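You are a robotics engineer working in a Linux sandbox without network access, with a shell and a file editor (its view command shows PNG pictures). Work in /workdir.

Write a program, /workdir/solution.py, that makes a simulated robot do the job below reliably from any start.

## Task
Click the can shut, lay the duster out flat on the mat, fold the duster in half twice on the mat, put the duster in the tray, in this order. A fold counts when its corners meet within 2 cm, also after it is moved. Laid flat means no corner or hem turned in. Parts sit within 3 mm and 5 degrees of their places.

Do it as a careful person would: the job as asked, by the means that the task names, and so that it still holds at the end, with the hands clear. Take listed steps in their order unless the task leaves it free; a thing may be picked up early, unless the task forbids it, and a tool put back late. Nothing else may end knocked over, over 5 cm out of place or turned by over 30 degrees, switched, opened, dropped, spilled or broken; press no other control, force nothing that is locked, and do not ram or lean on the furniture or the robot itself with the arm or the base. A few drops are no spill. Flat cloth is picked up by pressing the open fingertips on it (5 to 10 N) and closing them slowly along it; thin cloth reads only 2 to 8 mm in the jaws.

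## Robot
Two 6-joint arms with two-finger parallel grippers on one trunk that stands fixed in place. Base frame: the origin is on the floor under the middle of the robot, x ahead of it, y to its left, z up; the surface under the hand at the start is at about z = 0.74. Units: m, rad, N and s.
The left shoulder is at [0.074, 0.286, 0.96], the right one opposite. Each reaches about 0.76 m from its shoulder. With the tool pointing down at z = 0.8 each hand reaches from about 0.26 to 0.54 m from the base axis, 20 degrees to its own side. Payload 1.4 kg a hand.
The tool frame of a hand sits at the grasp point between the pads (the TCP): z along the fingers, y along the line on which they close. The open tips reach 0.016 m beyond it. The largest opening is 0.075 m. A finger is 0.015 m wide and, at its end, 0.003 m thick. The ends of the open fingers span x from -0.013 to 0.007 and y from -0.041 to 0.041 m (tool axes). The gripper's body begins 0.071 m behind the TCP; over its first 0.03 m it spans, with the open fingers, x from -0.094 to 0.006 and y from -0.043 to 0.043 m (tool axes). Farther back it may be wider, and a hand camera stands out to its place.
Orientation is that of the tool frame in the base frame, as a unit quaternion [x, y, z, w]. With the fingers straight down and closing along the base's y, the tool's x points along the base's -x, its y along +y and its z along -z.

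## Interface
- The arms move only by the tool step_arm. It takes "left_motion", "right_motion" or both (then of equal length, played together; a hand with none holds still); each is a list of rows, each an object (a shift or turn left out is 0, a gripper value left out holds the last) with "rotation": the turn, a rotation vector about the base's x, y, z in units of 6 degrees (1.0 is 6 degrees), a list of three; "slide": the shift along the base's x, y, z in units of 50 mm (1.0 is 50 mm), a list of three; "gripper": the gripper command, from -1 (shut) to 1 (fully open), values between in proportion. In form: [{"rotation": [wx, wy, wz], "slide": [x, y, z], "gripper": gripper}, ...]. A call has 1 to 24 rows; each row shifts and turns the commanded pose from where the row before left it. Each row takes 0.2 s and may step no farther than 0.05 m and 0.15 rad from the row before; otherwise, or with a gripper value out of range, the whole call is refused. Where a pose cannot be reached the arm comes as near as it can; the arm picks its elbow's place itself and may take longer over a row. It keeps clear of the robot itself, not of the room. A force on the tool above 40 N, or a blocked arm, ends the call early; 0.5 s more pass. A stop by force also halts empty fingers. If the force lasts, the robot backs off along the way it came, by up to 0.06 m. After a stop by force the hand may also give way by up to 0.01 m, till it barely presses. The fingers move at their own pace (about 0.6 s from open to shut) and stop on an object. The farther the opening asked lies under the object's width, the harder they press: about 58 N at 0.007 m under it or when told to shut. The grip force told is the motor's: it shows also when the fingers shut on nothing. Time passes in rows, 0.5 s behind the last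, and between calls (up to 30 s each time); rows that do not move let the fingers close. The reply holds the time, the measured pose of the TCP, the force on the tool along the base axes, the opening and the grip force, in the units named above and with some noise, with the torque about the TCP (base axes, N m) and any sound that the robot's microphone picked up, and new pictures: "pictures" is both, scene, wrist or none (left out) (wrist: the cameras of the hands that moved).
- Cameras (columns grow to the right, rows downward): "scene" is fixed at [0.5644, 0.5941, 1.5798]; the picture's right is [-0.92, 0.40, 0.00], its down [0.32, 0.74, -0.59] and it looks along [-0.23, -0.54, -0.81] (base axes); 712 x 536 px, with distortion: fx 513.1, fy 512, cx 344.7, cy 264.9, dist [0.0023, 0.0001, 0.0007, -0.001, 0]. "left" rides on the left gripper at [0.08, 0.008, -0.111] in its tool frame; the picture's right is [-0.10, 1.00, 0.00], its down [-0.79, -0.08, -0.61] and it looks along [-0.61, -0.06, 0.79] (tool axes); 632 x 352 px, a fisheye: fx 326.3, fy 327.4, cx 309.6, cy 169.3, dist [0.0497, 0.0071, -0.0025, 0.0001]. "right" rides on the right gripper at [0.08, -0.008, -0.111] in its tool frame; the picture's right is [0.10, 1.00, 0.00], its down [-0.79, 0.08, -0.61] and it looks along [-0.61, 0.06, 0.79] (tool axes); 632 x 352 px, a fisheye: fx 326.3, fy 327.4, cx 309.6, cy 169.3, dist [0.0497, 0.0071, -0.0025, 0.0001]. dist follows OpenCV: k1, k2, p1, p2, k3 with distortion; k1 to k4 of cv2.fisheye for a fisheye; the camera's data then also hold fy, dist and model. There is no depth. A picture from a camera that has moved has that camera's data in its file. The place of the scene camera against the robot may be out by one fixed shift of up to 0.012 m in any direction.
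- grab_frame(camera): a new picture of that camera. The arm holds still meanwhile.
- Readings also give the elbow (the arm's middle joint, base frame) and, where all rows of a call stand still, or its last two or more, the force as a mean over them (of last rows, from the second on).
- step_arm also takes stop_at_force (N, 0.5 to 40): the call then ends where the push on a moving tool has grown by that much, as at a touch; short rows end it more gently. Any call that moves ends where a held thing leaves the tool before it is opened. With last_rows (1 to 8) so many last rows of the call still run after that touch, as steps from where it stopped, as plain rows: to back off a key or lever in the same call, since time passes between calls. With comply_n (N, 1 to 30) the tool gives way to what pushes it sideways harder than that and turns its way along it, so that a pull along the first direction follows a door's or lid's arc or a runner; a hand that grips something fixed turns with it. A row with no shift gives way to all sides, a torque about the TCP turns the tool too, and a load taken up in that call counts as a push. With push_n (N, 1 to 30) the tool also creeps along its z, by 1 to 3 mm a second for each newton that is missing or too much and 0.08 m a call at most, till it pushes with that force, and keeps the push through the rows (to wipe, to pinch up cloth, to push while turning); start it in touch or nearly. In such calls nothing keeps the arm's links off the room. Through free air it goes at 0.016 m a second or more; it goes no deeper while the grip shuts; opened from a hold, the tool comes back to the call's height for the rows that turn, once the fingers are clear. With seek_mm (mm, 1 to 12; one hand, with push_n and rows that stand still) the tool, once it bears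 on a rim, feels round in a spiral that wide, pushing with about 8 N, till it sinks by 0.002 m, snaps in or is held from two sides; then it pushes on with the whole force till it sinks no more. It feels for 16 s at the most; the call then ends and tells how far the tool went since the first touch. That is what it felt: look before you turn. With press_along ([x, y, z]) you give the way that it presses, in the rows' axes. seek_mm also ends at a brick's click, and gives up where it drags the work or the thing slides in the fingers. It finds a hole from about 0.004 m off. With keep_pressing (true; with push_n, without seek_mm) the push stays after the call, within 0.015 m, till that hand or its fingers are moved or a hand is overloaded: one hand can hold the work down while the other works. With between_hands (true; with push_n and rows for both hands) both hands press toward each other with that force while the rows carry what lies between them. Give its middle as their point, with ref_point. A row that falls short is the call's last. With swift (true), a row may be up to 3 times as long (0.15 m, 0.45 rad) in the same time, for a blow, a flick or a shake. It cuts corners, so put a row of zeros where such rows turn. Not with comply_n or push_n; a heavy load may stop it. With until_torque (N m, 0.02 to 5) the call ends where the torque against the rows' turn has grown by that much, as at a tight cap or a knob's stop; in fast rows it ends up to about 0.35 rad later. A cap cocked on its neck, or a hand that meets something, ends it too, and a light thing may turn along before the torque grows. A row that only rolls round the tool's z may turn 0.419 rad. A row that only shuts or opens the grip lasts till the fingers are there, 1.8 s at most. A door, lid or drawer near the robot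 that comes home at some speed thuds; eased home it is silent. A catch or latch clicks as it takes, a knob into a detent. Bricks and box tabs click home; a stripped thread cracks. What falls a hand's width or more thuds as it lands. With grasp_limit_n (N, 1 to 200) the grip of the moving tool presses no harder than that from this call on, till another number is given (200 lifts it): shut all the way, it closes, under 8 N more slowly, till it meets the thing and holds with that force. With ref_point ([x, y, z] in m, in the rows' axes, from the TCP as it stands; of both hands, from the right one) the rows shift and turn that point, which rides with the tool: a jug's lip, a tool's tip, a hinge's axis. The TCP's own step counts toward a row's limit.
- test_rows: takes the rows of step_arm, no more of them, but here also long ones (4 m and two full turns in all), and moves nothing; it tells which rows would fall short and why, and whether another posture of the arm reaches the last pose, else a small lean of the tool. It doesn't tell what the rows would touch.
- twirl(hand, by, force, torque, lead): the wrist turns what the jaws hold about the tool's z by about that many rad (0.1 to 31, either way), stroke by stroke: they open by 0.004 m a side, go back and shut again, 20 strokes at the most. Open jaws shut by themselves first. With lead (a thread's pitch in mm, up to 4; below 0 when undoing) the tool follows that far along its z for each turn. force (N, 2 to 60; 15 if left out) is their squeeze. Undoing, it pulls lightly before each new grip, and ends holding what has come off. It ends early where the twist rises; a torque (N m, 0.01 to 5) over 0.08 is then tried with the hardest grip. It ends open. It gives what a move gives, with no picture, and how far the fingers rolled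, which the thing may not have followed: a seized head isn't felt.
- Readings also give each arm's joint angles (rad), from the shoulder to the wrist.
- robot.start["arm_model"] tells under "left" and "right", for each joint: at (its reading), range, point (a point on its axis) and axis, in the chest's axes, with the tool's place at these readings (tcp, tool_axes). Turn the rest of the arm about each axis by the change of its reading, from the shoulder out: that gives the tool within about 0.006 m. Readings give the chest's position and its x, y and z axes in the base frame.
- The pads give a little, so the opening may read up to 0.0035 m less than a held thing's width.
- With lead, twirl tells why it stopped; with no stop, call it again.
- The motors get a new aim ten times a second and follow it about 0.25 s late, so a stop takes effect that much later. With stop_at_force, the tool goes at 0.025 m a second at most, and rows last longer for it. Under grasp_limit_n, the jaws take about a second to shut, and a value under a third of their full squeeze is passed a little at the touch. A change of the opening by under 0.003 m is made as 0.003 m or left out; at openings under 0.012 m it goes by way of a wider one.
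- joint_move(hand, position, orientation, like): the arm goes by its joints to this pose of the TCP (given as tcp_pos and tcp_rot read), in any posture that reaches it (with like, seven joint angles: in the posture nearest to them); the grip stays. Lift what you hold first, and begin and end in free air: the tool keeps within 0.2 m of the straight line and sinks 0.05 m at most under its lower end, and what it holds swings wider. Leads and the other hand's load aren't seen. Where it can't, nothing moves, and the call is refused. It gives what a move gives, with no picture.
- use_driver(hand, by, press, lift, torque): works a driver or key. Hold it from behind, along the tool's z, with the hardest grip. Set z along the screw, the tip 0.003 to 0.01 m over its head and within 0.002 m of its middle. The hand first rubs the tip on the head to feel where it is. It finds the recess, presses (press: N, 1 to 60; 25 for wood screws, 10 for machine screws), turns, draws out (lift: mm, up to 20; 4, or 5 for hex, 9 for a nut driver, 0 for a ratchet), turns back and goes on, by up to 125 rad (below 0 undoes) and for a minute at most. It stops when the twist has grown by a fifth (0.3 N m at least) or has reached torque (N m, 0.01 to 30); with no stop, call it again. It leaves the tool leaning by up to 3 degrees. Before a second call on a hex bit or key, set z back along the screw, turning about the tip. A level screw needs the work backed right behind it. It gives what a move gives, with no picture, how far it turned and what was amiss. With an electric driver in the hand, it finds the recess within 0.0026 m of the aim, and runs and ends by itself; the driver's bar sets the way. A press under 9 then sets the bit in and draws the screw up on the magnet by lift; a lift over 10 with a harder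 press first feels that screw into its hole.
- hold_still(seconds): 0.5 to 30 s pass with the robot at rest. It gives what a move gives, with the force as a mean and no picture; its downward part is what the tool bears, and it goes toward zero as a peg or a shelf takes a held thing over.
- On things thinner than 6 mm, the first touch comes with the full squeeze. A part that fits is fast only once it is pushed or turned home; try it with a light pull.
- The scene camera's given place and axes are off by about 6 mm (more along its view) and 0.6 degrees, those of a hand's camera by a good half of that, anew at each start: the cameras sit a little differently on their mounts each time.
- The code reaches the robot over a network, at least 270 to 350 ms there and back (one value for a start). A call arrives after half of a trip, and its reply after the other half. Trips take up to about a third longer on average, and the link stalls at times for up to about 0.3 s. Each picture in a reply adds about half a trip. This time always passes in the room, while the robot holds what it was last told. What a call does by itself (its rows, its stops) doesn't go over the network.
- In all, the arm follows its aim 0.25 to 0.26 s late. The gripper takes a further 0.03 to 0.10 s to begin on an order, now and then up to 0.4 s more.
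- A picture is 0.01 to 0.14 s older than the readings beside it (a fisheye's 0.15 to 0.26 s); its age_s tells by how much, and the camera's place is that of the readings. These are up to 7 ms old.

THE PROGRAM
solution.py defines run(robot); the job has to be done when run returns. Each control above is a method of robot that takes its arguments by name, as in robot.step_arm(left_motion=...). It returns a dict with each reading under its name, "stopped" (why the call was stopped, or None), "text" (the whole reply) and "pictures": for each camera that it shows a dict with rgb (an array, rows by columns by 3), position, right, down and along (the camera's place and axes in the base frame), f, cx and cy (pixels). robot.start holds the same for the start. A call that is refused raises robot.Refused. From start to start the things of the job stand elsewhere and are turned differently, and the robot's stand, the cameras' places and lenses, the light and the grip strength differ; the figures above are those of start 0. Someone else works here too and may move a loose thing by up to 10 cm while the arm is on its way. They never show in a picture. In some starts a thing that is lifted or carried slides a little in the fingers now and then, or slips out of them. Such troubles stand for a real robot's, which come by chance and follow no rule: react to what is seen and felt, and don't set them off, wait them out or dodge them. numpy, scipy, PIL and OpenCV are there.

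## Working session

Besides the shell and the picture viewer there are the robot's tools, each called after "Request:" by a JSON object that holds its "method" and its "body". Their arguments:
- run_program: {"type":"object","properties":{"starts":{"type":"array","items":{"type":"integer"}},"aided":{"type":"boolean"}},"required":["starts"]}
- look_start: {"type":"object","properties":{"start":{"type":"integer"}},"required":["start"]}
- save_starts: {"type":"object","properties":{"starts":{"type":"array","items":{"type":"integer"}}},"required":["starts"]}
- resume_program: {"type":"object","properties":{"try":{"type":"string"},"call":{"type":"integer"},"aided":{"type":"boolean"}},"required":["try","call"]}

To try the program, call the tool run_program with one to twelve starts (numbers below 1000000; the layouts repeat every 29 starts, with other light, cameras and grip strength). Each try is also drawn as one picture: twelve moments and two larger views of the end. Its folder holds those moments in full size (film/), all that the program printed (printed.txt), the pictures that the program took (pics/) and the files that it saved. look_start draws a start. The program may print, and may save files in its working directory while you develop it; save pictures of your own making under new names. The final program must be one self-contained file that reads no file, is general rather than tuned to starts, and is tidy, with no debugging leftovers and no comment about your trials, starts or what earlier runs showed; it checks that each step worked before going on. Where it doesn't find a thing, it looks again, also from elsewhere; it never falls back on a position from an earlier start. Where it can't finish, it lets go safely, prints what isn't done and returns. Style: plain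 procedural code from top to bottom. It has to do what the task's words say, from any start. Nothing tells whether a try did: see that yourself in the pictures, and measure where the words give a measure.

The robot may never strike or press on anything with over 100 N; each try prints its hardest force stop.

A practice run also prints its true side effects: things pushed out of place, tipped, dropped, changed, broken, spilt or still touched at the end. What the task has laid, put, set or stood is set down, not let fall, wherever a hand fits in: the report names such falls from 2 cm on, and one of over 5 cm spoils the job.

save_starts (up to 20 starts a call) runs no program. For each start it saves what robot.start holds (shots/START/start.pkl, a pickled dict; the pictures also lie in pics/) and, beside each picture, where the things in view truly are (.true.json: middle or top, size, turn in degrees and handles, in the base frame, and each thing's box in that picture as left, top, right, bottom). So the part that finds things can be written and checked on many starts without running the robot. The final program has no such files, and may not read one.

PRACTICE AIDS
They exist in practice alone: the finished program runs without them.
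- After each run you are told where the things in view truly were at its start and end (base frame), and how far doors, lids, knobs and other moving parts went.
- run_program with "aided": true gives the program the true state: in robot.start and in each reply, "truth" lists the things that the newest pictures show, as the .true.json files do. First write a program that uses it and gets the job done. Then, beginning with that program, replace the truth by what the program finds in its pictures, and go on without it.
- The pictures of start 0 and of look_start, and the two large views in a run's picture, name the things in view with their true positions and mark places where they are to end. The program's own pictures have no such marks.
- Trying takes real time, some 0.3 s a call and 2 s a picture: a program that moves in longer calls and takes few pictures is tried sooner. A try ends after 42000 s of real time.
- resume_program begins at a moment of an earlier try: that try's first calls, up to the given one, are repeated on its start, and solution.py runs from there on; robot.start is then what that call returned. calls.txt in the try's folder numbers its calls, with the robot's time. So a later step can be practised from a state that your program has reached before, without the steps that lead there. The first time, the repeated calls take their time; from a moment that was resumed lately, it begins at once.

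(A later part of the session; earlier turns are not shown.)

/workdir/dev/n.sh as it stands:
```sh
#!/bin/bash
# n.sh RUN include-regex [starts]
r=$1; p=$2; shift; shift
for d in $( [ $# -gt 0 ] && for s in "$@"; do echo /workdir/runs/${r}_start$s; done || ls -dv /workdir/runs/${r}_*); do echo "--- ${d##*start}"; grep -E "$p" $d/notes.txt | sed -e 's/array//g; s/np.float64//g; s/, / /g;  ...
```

```bash
cd /workdir/dev; cat can.py tray.py mk.sh sh.py pick.py callat.sh; ls ../runs | tail -30; nproc
```

```text
# ---------------------------------------------------------------- the can

def stance(hand, places, width, posts, leans=(0, -5, 5, -10, 10, -15, 15, 20)):
    """The turn at each of these places, and one lean for all, that is easy to reach and clear of the posts."""
    def best_turn(p, lean):
        outward = heading(p - shoulder(hand))
        return min((abs(off) / 90 + 30 * max(0, 0.2 - margin(hand, p, tool(outward + off, lean)))
                    + 150 * max(0, 0.025 - clearance(hand_points(p, tool(outward + off, lean), width), posts)), outward + off)
                   for off in range(-90, 91, 15))

    options = {lean: [best_turn(p, lean) for p in places] for lean in leans}
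    lean = min(leans, key=lambda lean: abs(lean) / 20 + sum(cost for cost, _ in options[lean]))
    return [tool(yaw, lean) for _, yaw in options[lean]], lean


def take_lid(hand, lid, level, can):
    """Grip the lid, which lies at this height; gives the hand's lean, or None."""
    places, posts = [above(lid, level + 0.002), above(can, 0.032)], np.zeros((0, 3))
    for distance, reach in ((0.12, 0.13), (0.04, 0.025)):
        (R, _), lean = stance(hand, places, OPEN, posts)
        travel({hand: (places[0] - distance * R[:, 2], R)}, 0.1, {hand: OPEN}, pictures="wrist")
        view = hand_view(hand)
        lid, score = find_disc(view, LID, lid, reach, level + LID["height"])
        if score < 0.35:
            return None
        places[0] = above(lid, level + 0.002)
        if level == 0:
            posts = clutter(view, lid, 0.12)
    spot = places[0] + 0.004 * R[:, 0] * [1, 1, 0]
    if lower(hand, spot, R):
        S["lid_level"] = height(hand) - level
        grip([hand], [0], grasp_limit_n=24)
    return lean if 0.05 < opening(hand) < 0.064 else None


def seat_lid(hand, can, lean):
    """Carry the lid to the can and feel it down over the rim; gives the can's place, or None."""
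    aside, level, width = 0.075, 0.085, 6
    for _ in range(6):
        (R,), _ = stance(hand, [above(can, 0.032)], 0.06, np.zeros((0, 3)), [lean])
        side = R[:, 1] * np.sign(R[:, 1] @ (S["lid_from"][0] - above(can, 0.04)))
        travel({hand: (above(can, 0.04) + aside * side - (level - 0.04) * R[:, 2] - 0.015 * R[:, 0], R)}, 0.085, pictures="wrist")
        view, tip = hand_view(hand), pose(hand)[0][:2]
        lid, rim = find_disc(view, LID, tip, 0.02, height(hand) + LID["height"] - S["lid_level"])
        if rim < 0.3 or opening(hand) < 0.05:
            return None
        seen, rim = find_disc(view, CAN, can, 0.13)
        print("can", seen, rim, lid - tip) #dbg
        ready = rim > 0.35 and length(seen - can) < 0.025 and aside > 0
        can, aside, level = (seen, 0.075, 0.085) if rim > 0.35 else (can, 0.0, 0.18)
        if ready:
            spot = tip + find_disc(view, CAN, can, 0.01)[0] - lid
            travel({hand: (above(spot, 0.056), R)}, 0.085)
            settle({hand: above(spot, 0.047)}, 0.0012, 4)
            grip([hand], [0] * 8, push_n=8, seek_mm=width, press_along=[0, 0, -1])
            show("seek", [hand]) #dbg
            if height(hand) - S["lid_level"] < 0.035 or width > 8:
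                return can
            width += 2
    return None


def put_lid_down(hand):
    """Set a lid that is still in the hand back on the table, and open the hand."""
    if opening(hand) > 0.02 and opening(hand) < 0.07:
        travel({hand: (S["lid_from"][0] + 0.02 * UP, S["lid_from"][1])}, 0.085)
        shift([hand], -0.025 * UP, 0.005, stop_at_force=5)
    grip([hand], [OPEN] * 2, grasp_limit_n=200)


def press_lid(hand, can):
    """Press on the lid with the fingertips; gives where it lies and the height of its top, or None."""
    R = aim(hand)[1]
    move({hand: (above(can, 0.04) - 0.045 * R[:, 2], R)}, 0.02, rest=2, pictures="wrist")
    lid, score = find_disc(hand_view(hand), LID, can, 0.025, 0.045)
    if score < 0.35:
        return None
    for off in (0.004, -0.006):
        if "snap" in S["heard"] or "click" in S["heard"]:
            break
        spot = lid + off * R[:2, 0]
        move({hand: (above(spot, 0.065), R)}, 0.02, {hand: 0.02}, rest=2)
        settle({hand: above(spot, 0.056)})
        grip([hand], [0.02] * 14, push_n=30, press_along=[0, 0, -1])
        S["lid_top"] = height(hand)
        show("press", [hand]) #dbg
        move({hand: (above(aim(hand)[0], 0.09), R)}, 0.012, rest=1)
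        travel({hand: aim(hand)}, 0.05)
    return lid


def close_can():
    hand, lid, level = "right", None, 0.0
    for _ in range(6):
        if level == 0:
            park()
            can, lid = search(CAN, hand), search(LID, hand)
            if can is None or lid is None:
                continue
        lean = take_lid(hand, lid, level, can)
        S["lid_from"], S["heard"], level = pose(hand), "", 0.0
        can = None if lean is None else seat_lid(hand, can, lean)
        if can is None:
            put_lid_down(hand)
            continue
        grip([hand], [OPEN] * 2, grasp_limit_n=200)
        lid = press_lid(hand, can)
        if "snap" in S["heard"] or "click" in S["heard"]:
            S["can"] = can
            return True
        if lid is not None:
            level = S["lid_top"] - LID["height"]
    return False


# ---------------------------------------------------------------- the tray

def wall_grip(tray, wall, along, flip, lean):
    """The hand's pose on one of the tray's walls."""
    middle, turn = tray
    xy = middle + (TRAY_SIDE / 2 - 0.003) * direction(turn + wall) + along * direction(turn + wall + 90)
    return above(xy, 0.013), tool(turn + wall + flip, lean)


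def slide_tray(tray, goal, posts):
    """Slide the tray by one wall; gives the hand's poses at the start and the end, or None."""
    hand = "left"
    goal = goal[0], tray[1] + wrap(goal[1] - tray[1], 90)

    def cost(choice):
        poses = [wall_grip(place, *choice) for place in (tray, goal)]
        return (abs(choice[1]) * 10 + abs(choice[3]) / 20 + 30 * max(0, 0.3 - min(margin(hand, *p) for p in poses))
                + sum(abs(wrap(heading(-R[:, 0]) - heading(p - shoulder(hand)))) / 180 for p, R in poses)
                + 150 * max(0, 0.03 - min(clearance(hand_points(*p, 0.045), posts) for p in poses)))

    choice = min(((wall, along, flip, lean) for wall in (0, 90, 180, 270) for along in (-0.06, 0, 0.06)
                  for flip in (-90, 90) for lean in (0, 10, 20)), key=cost)
    p, R = wall_grip(tray, *choice)
    travel({hand: (p + 0.035 * UP, R)}, widths={hand: 0.045})
    settle({hand: p + 0.03 * UP}, 0.004)
    if not (shift([hand], -0.028 * UP, 0.005, stop_at_force=8) and settle({hand: p}, 0.003)):
        return None
    grip([hand], [0], grasp_limit_n=25)
    if not 0.0015 < opening(hand) < 0.012:
        return None
    before, off = pose(hand), aim(hand)[0] - pose(hand)[0]
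    rows = int(max(length(goal[0] - tray[0]) / 0.015, abs(goal[1] - tray[1]) / 4)) + 1
    path = [wall_grip((tray[0] + t * (goal[0] - tray[0]), tray[1] + t * (goal[1] - tray[1])), *choice) for t in np.arange(1, rows + 1) / rows]
    play({hand: [(q + off * UP, Q) for q, Q in path] + [None] * 2})
    settle({hand: path[-1][0]}, 0.004, 1)
    return before, pose(hand)


def move_tray(goal, posts, tolerance):
    """Bring the tray to a place, looking after each slide. The place that it came from is kept."""
    slid = None
    for attempt in range(5):
        tray = search_tray()
        if tray is None:
            park()
            continue
        if slid and "tray_home" not in S:
            (p0, R0), (p1, R1) = slid
            back = R0 @ R1.T
            S["tray_home"] = p0[:2] + back[:2, :2] @ (tray[0] - p1[:2]), tray[1] + heading(back[:, 0])
        S["tray"], place = tray, goal(tray)
        if length(place[0] - tray[0]) < tolerance and abs(wrap(place[1] - tray[1], 90)) < 6:
            return True
        if attempt < 4:
            slid = slide_tray(tray, place, posts)
            grip(["left"], [0.045] * 2, grasp_limit_n=200)
            shift(["left"], 0.06 * UP, 0.02)
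            park()
    return False


def clear_mat():
    """Slide the tray off the mat, to its left."""
    x, y, turn, _, half = S["mat"]
    return move_tray(lambda tray: (np.array([np.clip(tray[0][0], x - 0.05, 0.5), y + half + 0.145]), np.degrees(turn)), np.zeros((0, 3)), 0.015)
#!/bin/bash
cd /workdir/dev; cat "$@" > ../solution.py; python3 - <<'P'
import ast,builtins,collections
src=open('/workdir/solution.py').read(); t=ast.parse(src)
c=collections.Counter(n.name for n in t.body if isinstance(n,ast.FunctionDef))
print('dups',[k for k,v in c.items() if v>1])
g={}; exec(src,g)
import symtable
def walk(s):
    for y in s.get_symbols():
        if y.is_global() and y.is_referenced() and y.get_name() not in g and not hasattr(builtins,y.get_name()): print('undefined',y.get_name(),'in',s.get_name())
        if s.get_type()=='function' and y.is_local() and y.get_name() in c: print('shadow',y.get_name(),'in',s.get_name())
    for k in s.get_children(): walk(k)
walk(symtable.symtable(src,'s','exec'))
P
import sys,glob,cv2,numpy as np,os,re
# sh.py cols run regex [starts...] : the saved overhead shots
cols=int(sys.argv[1]); W=1260//cols; ims=[]
for r in ['/workdir/runs/%s_start%s'%(sys.argv[2],s) for s in sys.argv[4:]] or sorted(glob.glob('/workdir/runs/%s_*'%sys.argv[2]),key=lambda r:int(r.split('start')[1])):
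    for f in sorted(glob.glob(r+'/s*.jpg')):
        b=os.path.basename(f)[1:-4]
        if re.search(sys.argv[3],b):
            im=cv2.resize(cv2.imread(f),(W,W),interpolation=cv2.INTER_AREA); t=r.split('start')[1]+':'+b.lstrip('0')
            cv2.putText(im,t,(2,11),0,.4,(0,0,0),3); cv2.putText(im,t,(2,11),0,.4,(255,255,255),1); ims.append(im)
print(len(ims))
while len(ims)%cols: ims.append(0*ims[0])
cv2.imwrite('/workdir/tmp/a.png',np.vstack([np.hstack(ims[i:i+cols]) for i in range(0,len(ims),cols)]))
import sys,glob,cv2,numpy as np,os
# pick.py cols run:first-last[:filter] ...
cols=int(sys.argv[1]); W=1260//cols; ims=[]
for a in sys.argv[2:]:
    r,span,*k=a.split(':'); r,s=r.split('_'); lo,hi=map(int,span.split('-'))
    for f in sorted(glob.glob('/workdir/runs/%s_start%s/pics/*.png'%(r,s))):
        n=int(os.path.basename(f).split('_')[0]); c=os.path.basename(f).split('_')[1][0]
        if lo<=n<=hi and c in (k[0] if k else 'lr'):
            im=cv2.imread(f)
            if c=='s': im=im[110:110+300,90:90+540]
            im=cv2.resize(im,(W,W*352//632),interpolation=cv2.INTER_AREA); cv2.putText(im,s+':'+os.path.basename(f)[:5],(3,12),0,.45,(0,0,255),1); ims.append(im)
print(len(ims))
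while len(ims)%cols: ims.append(0*ims[0])
cv2.imwrite('/workdir/tmp/a.png',np.vstack([np.hstack(ims[i:i+cols]) for i in range(0,len(ims),cols)]))
#!/bin/bash
awk -v t=$2 '$2>=t-3 && $2<=t+3' /workdir/runs/$1/calls.txt | tr '\n' ';'; echo
068_start17
068_start3
068_start5
068_start8
069_start1
069_start10
069_start11
069_start12
069_start2
069_start4
069_start7
069_start9
070_start0
070_start1
070_start11
070_start14
070_start16
070_start17
070_start21
070_start28
070_start3
070_start5
070_start8
070_start9
071_start11
071_start12
071_start16
071_start21
071_start7
071_start8
2
```

```bash
cd /workdir/dev; ./n.sh 070 'flat\?|==|tail|next|regrip' | cut -c1-1500; cat ../shots/0/pics/*scene*.true.json | head -80
```

```text
--- 0
== can True t=65|== tray t=90|flat? 0.243 [0.222 0.118 0.139 0.096] [67 11 180 20 104 3 103 1] 0.114| tail [0.397 0.188] 180 0 0 0.315|flat? 0.388 [0.219 0.296 0.031 0.28 ] [113 4 66 7 117 3 77 7] 0.029| tail [0.388 0.121] 98 0.025 0.025 0.245| regrip [0.402 0.008] 180 0 0| tail [0.43 0.049] 104 0.04 0.04 0.192| regrip [0.438 0.008] 102 0.025 0.08| tail [0.409 0.139] 100 0.12 0.06 0.274| next [0.323 0.051] 90 0.16 0.25 0.237|flat? 0.862 [0.283 0.256 0.283 0.285] [39 0 114 3 90 3 90 1] -0.016|flat? 0.895 [0.294 0.267 0.285 0.284] [69 7 104 6 90 2 92 3] -0.014|flat? 0.906 [0.292 0.265 0.29 0.29 ] [47 0 100 7 90 2 86 2] -0.020|flat? 0.927 [0.287 0.271 0.29 0.295] [85 8 100 7 89 3 92 4] -0.019|== flat True t=585|== once t=683|
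--- 1
== can True t=65|== tray t=90|flat? 0.250 [0.105 0.14 0.122 0.178] [51 0 180 20 99 4 11 0] 0.186| tail [0.313 0.199] 87 0.06 0.08 0.319| next [0.337 0.101] 91 0.2 0.12 0.264|flat? 0.919 [0.274 0.287 0.295 0.276] [85 1 92 2 90 3 98 1] -0.007|flat? 0.941 [0.28 0.295 0.295 0.279] [89 3 91 2 90 3 97 1] -0.007|== flat True t=248|== once t=324|== twice t=385|== stowed t=450|
--- 3
== can True t=68|== tray t=93|flat? 0.218 [0.085 0.118 0.126 0.172] [81 0 180 20 103 4 180 20] 0.128| tail [0.447 0.129] 92 0.12 0.06 0.309| next [0.32 -0.029] 91 0.16 0.25 0.255|flat? 0.718 [0.285 0.294 0.291 0.164] [89 2 77 5 110 3 94 1] 0.022|flat? 0.861 [0.264 0.28 0.285 0.242] [71 2 92 2 88 3 66 2] -0.018|flat? 0.897 [0.278 0.287 0.268 0.251] [97 3 92 2 180 20 101 1] -0.012|flat? 0.939 [0.28 0.289 0.293 0.284] [83 3 93 2 92 2 91 1] -0.019|flat? 0.961 [0.289 0.293 0.293 0.282] [92 4 93 2 93 2 93 2] -0.017|== flat True t=452|== once t=538|== twice t=600|== stowed t=660|
--- 5
== can True t=77|== tray t=108|flat? 0.234 [0.104 0.181 0.107 0.146] [180 20 180 20 70 8 58 0] 0.121| tail [0.397 0.162] 180 0 0 0.198| regrip [0.347 0.146] 180 0 0| tail [0.438 0.202] 180 0 0 0.241| regrip [0.346 0.178] 127 0.04 0.06| tail [0.372 0.185] 101 0.08 0.08 0.219| regrip [0.353 0.156] 15 0.04 0.025|flat? 0.311 [0.117 0.262 0.105 0.166] [180 20 113 1 98 2 105 4] -0.035| tail [0.417 0.212] 103 0.025 0.06 0.247| regrip [0.383 0.142] 98 0.04 0.025| tail [0.425 0.205] 180 0 0 0.241| regrip [0.284 0.175] 42 0.04 0.025| tail [0.479 0.187] 74 0.04 0.06 0.242| next [0.397 0.193] 91 0.16 0.06 0.208|flat? 0.749 [0.248 0.237 0.268 0.279] [39 0 180 20 83 3 81 2] -0.003|flat? 0.693 [0.239 0.205 0.27 0.257] [180 20 92 2 89 2 76 1] -0.015| regrip [0.283 0.091] 48 0.04 0.04| tail [0.388 0.272] 180 0 0 0.307| next [0.418 0.235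] 90 0.16 0.0 0.221|flat? 0.690 [0.259 0.213 0.261 0.262] [180 20 94 2 82 3 67 3] 0.002|flat? 0.700 [0.268 0.195 0.27 0.262] [180 20 92 5 94 1 58 0] -0.002| tail [0.385 0.269] 85 0.08 0.12 0.303| next [0.397 0.172] 73 0.16 0.025 0.193|flat? 0.444 [0.283 0.212 0.346 0.007] [122 0 180 20 76 3 180 20] 0.008| tail [0.491 0.24 ] 59 0.04 0.06 0.303| next [0.453 0.275] 180 0 0 0.232|== flat False t=1349|
--- 8
== can True t=80|== tray t=106|flat? 0.302 [0.227 0.125 0.161 0.102] [57 0 92 8 102 3 108 1] 0.182| tail [0.361 0.292] 85 0.08 0.06 0.325| next [0.355 0.209] 92 0.2 0.12 0.257|flat? 0.814 [0.293 0.21 0.29 0.285] [22 0 88 3 88 3 89 5] -0.023|flat? 0.815 [0.288 0.206 0.316 0.278] [61 2 51 0 86 4 93 3] 0.005|flat? 0.817 [0.294 0.213 0.269 0.279] [43 0 180 20 90 3 94 3] -0.011| regrip [0.415 0.079] 120 0.025 0.08| tail [0.375 0.133] 67 0.06 0.04 0.176| regrip [0.523 0.165] 112 0.04 0.06|flat? 0.226 [0.131 0.115 0.121 0.153] [129 0 149 0 80 8 180 20] 0.109| tail [0.419 0.227] 66 0.025 0.06 0.28| regrip [0.33 0.063] 56 0.12 0.12| tail [0.439 0.224] 116 0.04 0.025 0.287| next [0.369 0.161] 97 0.16 0.025 0.213|flat? 0.790 [0.274 0.266 0.201 0.279] [64 3 180 20 116 3 60 0] -0.027|flat? 0.807 [0.284 0.238 0.245 0.29 ] [35 0 180 20 109 3 85 1] -0.024|== flat False t=828|
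--- 9
== can True t=84|== tray t=114|flat? 0.183 [0.076 0.188 0. 0.171] [97 3 76 4 76 4 180 20] 0.170| tail [0.331 0.29 ] 95 0.06 0.04 0.323| next [0.379 0.238] 83 0.025 0.12 0.263|flat? 0.889 [0.269 0.25 0.283 0.275] [96 0 180 20 90 3 98 2] -0.027|flat? 0.918 [0.29 0.245 0.283 0.285] [96 1 139 0 90 3 88 3] -0.024|flat? 0.941 [0.285 0.289 0.295 0.282] [89 2 92 2 91 3 75 1] -0.017|flat? 0.959 [0.292 0.285 0.295 0.287] [90 3 92 3 91 3 90 2] -0.017|== flat True t=374|== once t=462|
--- 11
== can True t=94|== tray t=122|flat? 0.215 [0.145 0.168 0.141 0.075] [91 4 180 20 98 3 139 0] 0.095| tail [0.41 0.227] 78 0.06 0.12 0.296| next [0.353 0.089] 89 0.16 0.2 0.228|flat? 0.819 [0.259 0.256 0.265 0.293] [83 2 180 20 91 4 28 0] -0.008|flat? 0.826 [0.266 0.276 0.24 0.284] [60 4 132 0 91 3 56 0] -0.019|flat? 0.830 [0.267 0.254 0.289 0.279] [83 2 82 4 92 3 46 0] -0.019| tail [0.431 0.252] 88 0.06 0.06 0.324| next [0.42 0.173] 52 0.0 0.0 0.24|flat? 0.669 [0.262 0.256 0.245 0.229] [77 1 73 6 88 4 46 0] -0.011|flat? 0.778 [0.267 0.245 0.277 0.265] [86 2 83 3 91 3 42 0] -0.019| tail [0.422 0.165] 180 0 0 0.247| regrip [0.436 0.097] 180 0 0| tail [0.428 0.156] 180 0 0 0.234| regrip [0.335 0.004] 50 0.08 0.08| tail [0.38 0.156] 86 0.025 0.04 0.22| regrip [0.402 0.114] 180 0 0|flat? 0.263 [0.135 0.139 0.109 0.206] [98 2 133 0 140 0 67 5] -0.018| tail [0.428 0.237] 64 0.04 0.06 0.304| next [0.325 0.082] 101 0.2 0.2 0.247|== flat False t=963|
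--- 14
== can True t=71|== tray t=99|flat? 0.240 [0.104 0.106 0.164 0.168] [96 3 96 9 88 4 13 0] 0.173| tail [0.331 0.27 ] 98 0.12 0.025 0.34| next [0.417 0.137] 41 0.025 0.0 0.226|flat? 0.634 [0.247 0.207 0.242 0.261] [67 5 120 0 76 8 41 0] -0.003|flat? 0.735 [0.266 0.28 0.217 0.266] [78 2 94 2 104 5 58 0] -0.002| tail [0.491 0.239] 65 0.06 0.025 0.325| regrip [0.359 0.033] 89 0.08 0.16| tail [0.368 0.167] 180 0 0 0.234| regrip [0.439 0.116] 112 0.12 0.08| tail [0.401 0.237] 77 0.025 0.06 0.306| next [0.511 0.097] 180 0 0 0.143|flat? 0.286 [0.346 0. 0.363 0.028] [55 0 55 0 50 0 120 1] 0.015| tail [0.397 0.22 ] 84 0.04 0.08 0.29| regrip [0.344 0.079] 180 0 0| tail [0.478 0.134] 89 0.025 0.025 0.24| regrip [0.393 0.083] 88 0.08 0.06| tail [0.36 0.191] 93 0.025 0.12 0.26| next [0.435 0.134] 180 0 0 0.215|flat? 0.340 [0.288 0.095 0.22 0.244] [23 0 119 1 39 0 70 7] -0.002| tail [0.353 0.188] 180 0 0 0.248| regrip [0.372 0.088] 89 0.04 0.08| tail [0.451 0.157] 74 0.025 0.04 0.243| regrip [0.466 0.095] 180 0 0| tail [0.391 0.158] 107 0.025 0.06 0.233| regrip [0.409 0.059] 102 0.025 0.025|flat? 0.299 [0.146 0.161 0.116 0.163] [180 20 101 1 100 7 180 20] -0.025| tail [0.494 0.267] 116 0.025 0.04 0.359| regrip [0.307 0.008] 83 0.08 0.12| tail [0.471 0.116] 109 0.04 0.04 0.213| regrip [0.45 -0.001] 180 0 0| tail [0.467 0.204] 78 0.08 0.06 0.283| next [0.406 0.08 ] 89 0.12 0.04 0.19|flat? 0.637 [0.258 0.175 0.275 0.261] [54 0 98 1 87 2 43 0] 0.009|== flat False t=1501|
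--- 16
== can True t=98|== tray t=124|flat? 0.239 [0.115 0.23 0.051 0.182] [72 2 82 7 180 20 54 0] 0.171| tail [0.451 0.218] 85 0.08 0.08 0.346| next [0.354 0.089] 90 0.2 0.2 0.265|flat? 0.817 [0.273 0.257 0.32 0.239] [75 3 88 3 61 8 89 3] -0.004|flat? 0.862 [0.27 0.26 0.309 0.262] [55 0 69 2 76 4 77 1] -0.013|flat? 0.889 [0.275 0.255 0.294 0.299] [98 2 53 0 82 5 74 3] -0.011|flat? 0.940 [0.284 0.288 0.299 0.283] [78 6 91 1 90 4 84 2] -0.020|flat? 0.969 [0.281 0.297 0.299 0.293] [88 4 89 2 91 3 93 2] -0.012|== flat True t=422|== once t=508|== twice t=566|== stowed t=627|
--- 17
== can True t=65|== tray t=93|flat? 0.218 [0.094 0.173 0.152 0.141] [67 6 108 6 77 6 180 20] 0.206| tail [0.375 0.218] 146 0.06 0.025 0.286| regrip [0.284 0.063] 104 0.08 0.06| tail [0.442 0.214] 86 0.04 0.12 0.286| regrip [0.423 0.127] 180 0 0| tail [0.433 0.161] 101 0.04 0.06 0.237| regrip [0.369 0.038] 100 0.06 0.06|flat? 0.268 [0.099 0.251 0.059 0.19 ] [76 10 107 3 180 20 180 20] -0.033|flat? 0.208 [0.139 0.124 0.093 0.133] [67 12 100 4 180 20 135 0] -0.024|flat? 0.205 [0.132 0.124 0.09 0.136] [75 9 100 4 180 20 136 0] -0.027| tail [0.486 0.172] 82 0.12 0.12 0.27| regrip [0.375 0.035] 180 0 0| tail [0.38 0.113] 62 0.08 0.04 0.186| regrip [0.44 0.023] 49 0.06 0.04| tail [0.468 0.267] 102 0.12 0.04 0.34| next [0.423 0.172] 180 0 0 0.248|flat? 0.948 [0.289 0.286 0.304 0.245] [89 0 94 6 109 2 91 4] 0.026|flat? 0.953 [0.288 0.287 0.303 0.249] [87 1 95 5 108 2 84 5] 0.026|flat? 0.806 [0.268 0.275 0.282 0.25 ] [61 3 102 4 75 6 80 4] 0.001|flat? 0.739 [0.269 0.246 0.281 0.219] [32 0 101 1 90 4 100 1] -0.008| regrip [0.307 -0.01 ] 180 0 0| tail [0.434 0.287] 50 0.16 0.2 0.356| next [0.378 0.121] 180 0 0 0.236|== flat False t=1107|
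--- 21
== can True t=84|== tray t=111|flat? 0.210 [0.087 0.125 0.201 0.149] [180 20 86 6 56 0 84 6] 0.225| tail [0.434 0.288] 67 0.04 0.04 0.338| next [0.336 0.183] 91 0.16 0.2 0.248|flat? 0.847 [0.266 0.265 0.297 0.271] [49 0 88 4 90 2 91 2] -0.020|flat? 0.890 [0.277 0.266 0.299 0.291] [72 2 88 3 90 3 92 2] 0.024|flat? 0.919 [0.282 0.27 0.299 0.284] [180 20 88 3 90 3 95 2] 0.024|flat? 0.780 [0.284 0.237 0.299 0.235] [73 5 86 3 94 3 96 1] -0.008| tail [0.317 0.216] 82 0.04 0.12 0.263| regrip [0.354 0.16 ] 180 0 0| tail [0.417 0.191] 180 0 0 0.248| regrip [0.371 0.117] 75 0.06 0.06| tail [0.436 0.282] 91 0.04 0.08 0.338| next [0.328 0.18 ] 90 0.16 0.16 0.252|flat? 0.760 [0.274 0.255 0.221 0.274] [82 1 120 0 93 5 68 1] -0.024|flat? 0.722 [0.275 0.244 0.23 0.279] [80 3 104 6 75 10 83 2] -0.027| tail [0.414 0.238] 180 0 0 0.288| regrip [0.407 0.153] 142 0.08 0.06| tail [0.314 0.168] 180 0 0 0.208| regrip [0.452 0.155] 180 0 0| tail [0.386 0.229] 60 0.12 0.08 0.272| next [0.409 0.175] 180 0 0 0.196|flat? 0.462 [0.277 0.082 0.328 0.194] [50 0 180 20 57 0 82 3] 0.023| regrip [0.378 0.056] 92 0.04 0.06| tail [0.363 0.253] 89 0.04 0.08 0.287| next [0.319 0.171] 180 0 0 0.251|== flat False t=1290|
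--- 28
== can True t=71|== tray t=96|flat? 0.274 [0.219 0.125 0.137 0.111] [75 4 180 20 100 4 49 0] 0.182| tail [0.384 0.15 ] 88 0.08 0.08 0.329| next [0.332 0.036] 92 0.16 0.2 0.255|flat? 0.935 [0.294 0.285 0.294 0.281] [80 5 91 1 90 2 98 1] -0.015|flat? 0.945 [0.292 0.282 0.294 0.282] [92 3 90 2 90 2 96 2] -0.014|== flat True t=248|== once t=333|== twice t=395|== stowed t=455|
{"time_s": 0.0, "things": [{"name": "wax can", "centre": [0.321, -0.156, 0.759], "size": [0.054, 0.054, 0.039], "yaw": -100.0, "tilt": 0, "foot_top_z": [0.74, 0.779], "box": [299, 180, 324, 209]}, {"name": "wax can lid", "centre": [0.328, -0.326, 0.746], "size": [0.058, 0.058, 0.013], "yaw": 99.0, "tilt": 0, "foot_top_z": [0.74, 0.753], "box": [270, 141, 295, 162]}, {"name": "duster", "centre": [0.478, -0.141, 0.76], "corners": [[0.409, -0.22, 0.752], [0.56, -0.081, 0.748], [0.473, -0.033, 0.742], [0.393, -0.158, 0.741]], "top_z": 0.808, "own_corners": [[0.409, -0.117, 0.741], [0.409, -0.22, 0.752], [0.515, -0.112, 0.741], [0.473, -0.033, 0.742]], "lies_open": 0.24, "box": [202, 187, 283, 264]}, {"name": "mat", "top": [0.41, 0.055, 0.74], "size": [0.348, 0.38], "yaw": -90.0}, {"name": "tray", "top": [0.426, 0.296, 0.744], "size": [0.214, 0.214], "yaw": -91.0}, {"name": "crayon", "centre": [0.321, -0.411, 0.748], "size": [0.1, 0.016, 0.018], "yaw": -20.0, "tilt": 30, "foot_top_z": [0.736, 0.759], "box": [254, 125, 295, 133]}, {"name": "tray", "centre": [0.426, 0.296, 0.755], "size": [0.225, 0.225, 0.03], "yaw": -91.0, "tilt": 0, "foot_top_z": [0.74, 0.77], "box": [267, 315, 442, 487]}]}
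```

```bash
cd /workdir/dev; python3 - <<'P'
import glob,cv2,numpy as np,os,re
ims=[];W=252
for s in (8,11,21,14,5):
    fs=[f for f in sorted(glob.glob('/workdir/runs/070_start%d/s*truly*.jpg'%s)) if float(f[-8:-4])>0.6][:5]
    row=[]
    for f in fs:
        im=cv2.resize(cv2.imread(f)[20:-20,20:-20],(W,W),interpolation=cv2.INTER_AREA); t='%d:'%s+os.path.basename(f)[1:-4].lstrip('0')
        cv2.putText(im,t,(2,11),0,.4,(0,0,0),3); cv2.putText(im,t,(2,11),0,.4,(255,255,255),1); row.append(im)
    while len(row)<5: row.append(0*row[0])
    ims.append(np.hstack(row))
cv2.imwrite('/workdir/tmp/a.png',np.vstack(ims))
P
```

```text
Traceback (most recent call last):
  File "<stdin>", line 9, in <module>
IndexError: list index out of range
```

View /workdir/tmp/a.png

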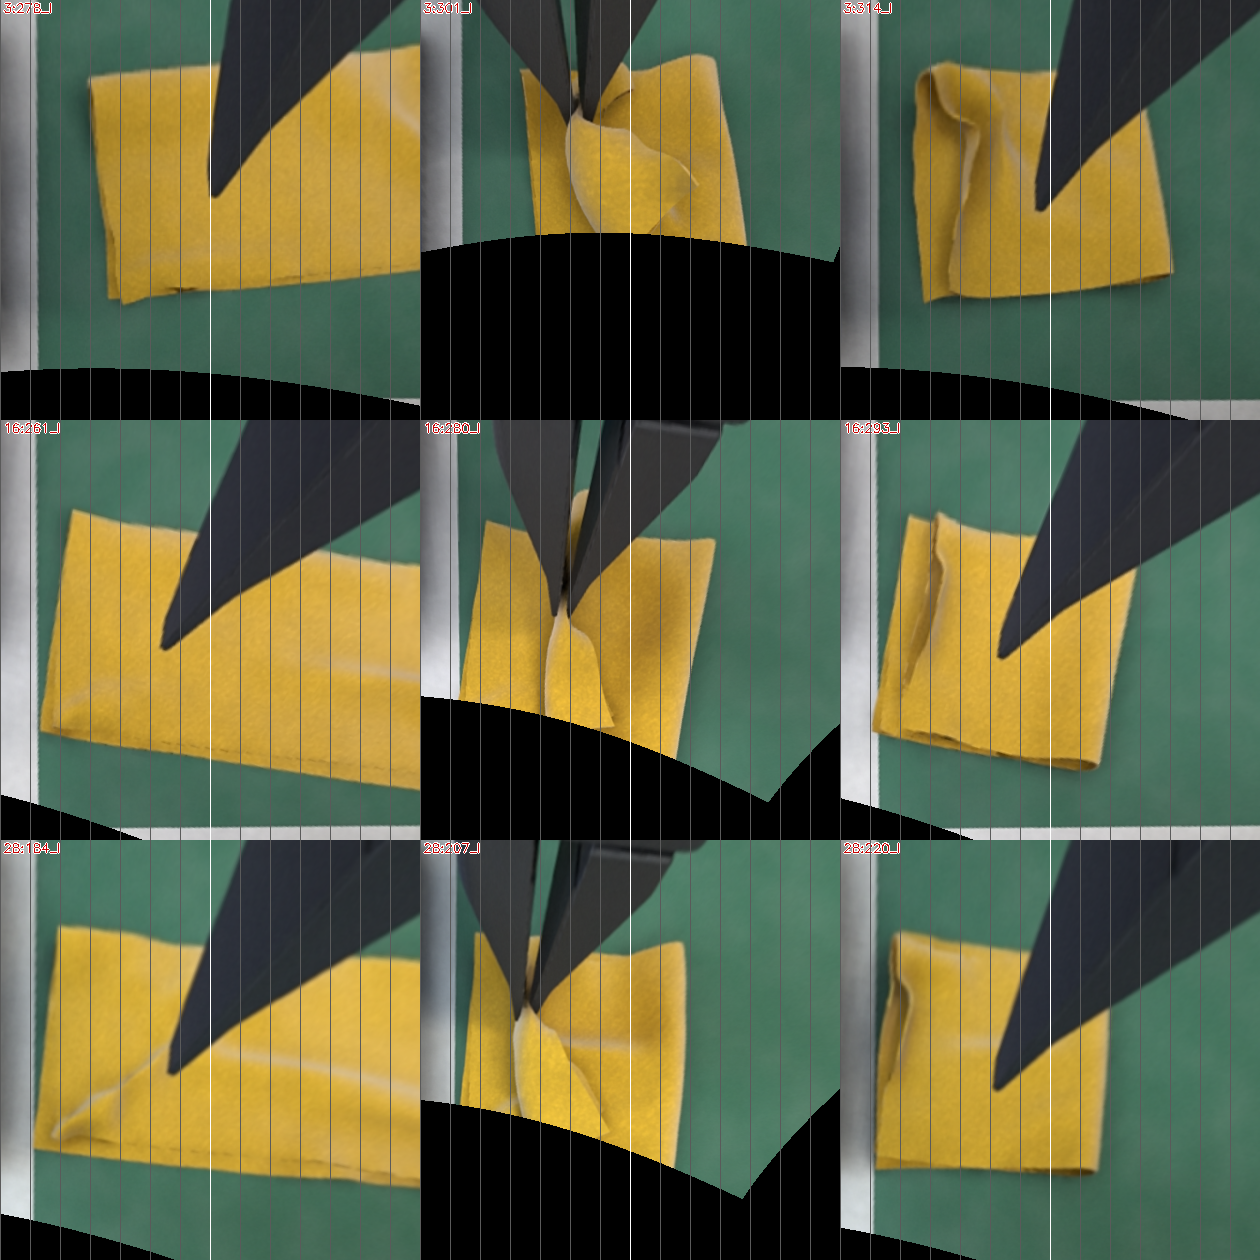

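```bash
cd /workdir/dev; ls ../runs/070_start8 | head -40; ls ../runs/071_start21 | head -40
```

```text
calls.txt
film
film.png
log.txt
notes.txt
pics
printed.txt
solution.py
state.pkl
calls.txt
film
film.png
log.txt
notes.txt
pics
printed.txt
s001_hang_0.15.jpg
s002_wedge_0.55.jpg
s003_hang_0.15.jpg
s004_lay_F35_0.64.jpg
s005_hang_0.15.jpg
s006_lay_S35_0.65.jpg
s007_hang_0.14.jpg
s008_lay_F65_0.63.jpg
s009_hang_0.13.jpg
s010_lay_F10_0.63.jpg
s011_hang_0.13.jpg
s012_lay_F35_0.64.jpg
s013_free_0.66.jpg
s014_before_0.66.jpg
s015_hang_0.11.jpg
s016_lay_S90_0.61.jpg
s017_hang_0.10.jpg
s018_lay_F90_0.62.jpg
s019_after_0.026_0.67.jpg
s020_before_0.67.jpg
solution.py
state.pkl
```

```bash
cd /workdir/dev; cat flats.py off.py tops.py; cat laid.py
```

```text
exec(open('off.py').read())
import re
# flats.py cols run_start[:minarea] : overhead scene views at each flat?/strip?/square? check
def times(r):
    return [(int(m[1]),float(m[2])) for l in open(r+'/calls.txt') for m in [re.match(r'\s*(\d+)\D+?([\d.]+) ?s',l)] if m]
def scene_at(r,t):
    g=[float(l.split()[1]) for l in open(r+'/calls.txt') if 'grab' in l]
    return pics(r,'scene',1)[max(k for k,u in enumerate(g) if u<=t+2.5)]
if __name__=='__main__':
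    cols=int(sys.argv[1]); ims=[]
    for a in sys.argv[2:]:
        a,*m=a.split(':'); r='/workdir/runs/%s_start%s'%tuple(a.split('_')); state(r)
        for t,o in re.findall(r'truly t=(\d+) open ([\d.]+)',open(r+'/notes.txt').read()):
            if float(o)>float(m[0] if m else 0.6):
                f=scene_at(r,float(t)); ims.append(top(view_of(f),S['mat'][:2]+[-0.02,0],0.21,size=1260//cols,mark=False,tag=tagof(f)[:-2]+' '+o))
    tile(ims,cols)
# offline access to the pictures of a run
import sys,glob,cv2,numpy as np,json,pickle,os
exec(open('/workdir/dev/core.py').read()); exec(open('/workdir/dev/things.py').read())
np.set_printoptions(precision=3, suppress=True, linewidth=170)
_s=pickle.load(open('/workdir/shots/0/start.pkl','rb')); MOUNT={}
for h in HANDS:
    p,R=read_pose(h,_s); c=_s['pictures'][h]; MOUNT[h]=R.T@(np.array(c['position'])-p), R.T@np.array([c['right'],c['down'],c['along']]).T
def state(run):
    S.clear(); S.update(pickle.load(open(run+'/state.pkl','rb')))
def view_of(f,w=0.04):
    j=json.load(open(f[:-4]+'.json')); j['rgb']=cv2.imread(f)[:,:,::-1].copy(); name=f[:-4].split('_')[-1]; rep=None
    if name!='scene':
        R=np.array([j['right'],j['down'],j['along']]).T@MOUNT[name][1].T; R=Rotation.from_matrix(R)
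        rep={name+'_opening':w,name+'_tcp_pos':np.array(j['position'])-R.apply(MOUNT[name][0]),name+'_tcp_rot':R.as_quat()}
    return make_view(name,rep,j)
def true_of(n):
    T={}
    for f in glob.glob(f'/workdir/shots/{n%29}/pics/*.true.json'):
        for t in json.load(open(f))['things']: T[t['name']+('_top' if 'top' in t and t['name']=='tray' else '')]=t
    return T
def mine(T,p): return S['mat'][:2]+rot([0,0,S['mat'][2]])[:2,:2]@(np.array(p[:2])-T['mat']['top'][:2])
def replay_survey(run):
    fs=sorted(glob.glob(run+'/pics/*.png')); S.clear()
    S.update(edges=[], white={}, tip={hand: np.zeros(3) for hand in HANDS}, error={"scene": np.zeros(6), "left": np.zeros(ERROR_TERMS), "right": np.zeros(ERROR_TERMS)})
    fs=[f for f in fs if int(os.path.basename(f)[:3])>0]
    find_mat(view_of([f for f in fs if 'scene' in f][0])); shots={}
    for h in HANDS:
        shots[h]=[view_of(f) for f in [f for f in fs if h in os.path.basename(f)][:4]]
        for v in shots[h]: remember_edges(v)
    calibrate((40, 20, 10, 5, 3, 1.5, 1.5))
    for h in HANDS: S['tip'][h]=find_fingertips(h,shots[h])
    return shots
exec(open('/workdir/dev/see.py').read())
def top(v,c,half,level=0.003,size=260,mark=True,tag=''):
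    g=np.linspace(half,-half,size); X,Y=np.meshgrid(c[0]+g,c[1]+g,indexing='ij')
    px=project(v,np.c_[X.ravel(),Y.ravel(),np.full(X.size,TABLE+level)]).reshape(size,size,2)
    im=sample(v['rgb'],px)[:,:,::-1].copy()
    im[(px[...,0]<0)|(px[...,1]<0)|(px[...,0]>v['rgb'].shape[1])|(px[...,1]>v['rgb'].shape[0])]=0
    P=lambda p: tuple(int(x) for x in ((half-(np.array(p[:2])-c))/2/half*size)[::-1])
    if mark:
        for k in corners_in(v,np.array(c),half,level):
            col=(255,0,0) if k['clean'] else (0,0,255)
            for w,l in zip(k['ways'],k['hems']): cv2.line(im,P(k['tip']),P(k['tip']+w*max(l,0.005)),col,1)
    cv2.putText(im,tag,(3,12),0,.42,(255,255,255),2); cv2.putText(im,tag,(3,12),0,.42,(0,0,200),1)
    return im
def tile(ims,cols):
    ims=list(ims)
    while len(ims)%cols: ims.append(0*ims[0])
    cv2.imwrite('/workdir/tmp/a.png',np.vstack([np.hstack(ims[i:i+cols]) for i in range(0,len(ims),cols)]))
def pics(r,name,first=0,last=9999): return [f for f in sorted(glob.glob(r+f'/pics/*{name}.png')) if first<=int(os.path.basename(f).split('_')[0])<=last]
def tagof(f): return f.split('/')[-3][9:]+':'+os.path.basename(f)[:5]
exec(open('off.py').read())
# tops.py cols run_start:n,n,n ...
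ims=[]; cols=int(sys.argv[1])
for a in sys.argv[2:]:
    r,ns=a.split(':'); r='/workdir/runs/%s_start%s'%tuple(r.split('_')); state(r)
    for n in ns.split(','):
        f=pics(r,'',int(n))[0]; v=view_of(f)
        ims.append(top(v,S['mat'][:2]+[-0.01,0],0.21,size=1260//cols,mark=True,tag=tagof(f)))
tile(ims,cols)
# top-down crops of scene pictures taken with the arms parked
import sys,glob,cv2,numpy as np,json,pickle,os
sys.path.insert(0,'/workdir/dev')
import core
from core import *
def load(f,st):
    j=json.load(open(f[:-4]+'.json')); j['rgb']=cv2.imread(f)[:,:,::-1].copy(); return j
def top(run,f,size=330,half=0.3):
    st=pickle.load(open(run+'/state.pkl','rb')); S.clear(); S.update(st)
    v=make_view('scene',None,load(f,st)); mx,my=S['mat'][:2]
    g=np.linspace(half,-half,size); X,Y=np.meshgrid(mx+g,my+g,indexing='ij')
    px=project(v,np.c_[X.ravel(),Y.ravel(),np.full(X.size,0.742)]).reshape(size,size,2)
    im=sample(v['rgb'],px)[:,:,::-1].copy()
    cv2.putText(im,run.split('/')[-1]+' '+os.path.basename(f)[:3],(4,14),0,.45,(0,0,255),1); return im
if __name__=='__main__':
    rows=[]
    for run in sorted(glob.glob('/workdir/runs/%s*'%sys.argv[1])):
        fs=sorted(glob.glob(run+'/pics/*scene.png'))[2:]
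        ims=[top(run,f) for f in fs]
        ims=[i for i in ims if (i.max(2)<75).mean()<float(sys.argv[3]) and ((i[...,2]>i[...,0]*1.6)[60:-60,60:-60]).mean()>0.1][-int(sys.argv[2]):]
        while len(ims)<int(sys.argv[2]): ims.append(np.zeros((330,330,3),np.uint8))
        rows.append(np.hstack(ims))
    cv2.imwrite('/workdir/tmp/a.png',np.vstack(rows))
```

```bash
cd /workdir/dev; python3 flats.py 5 070_8 070_11 070_21 070_14 070_5:0.72 070_16:0.7
```

```text
(no output)
```

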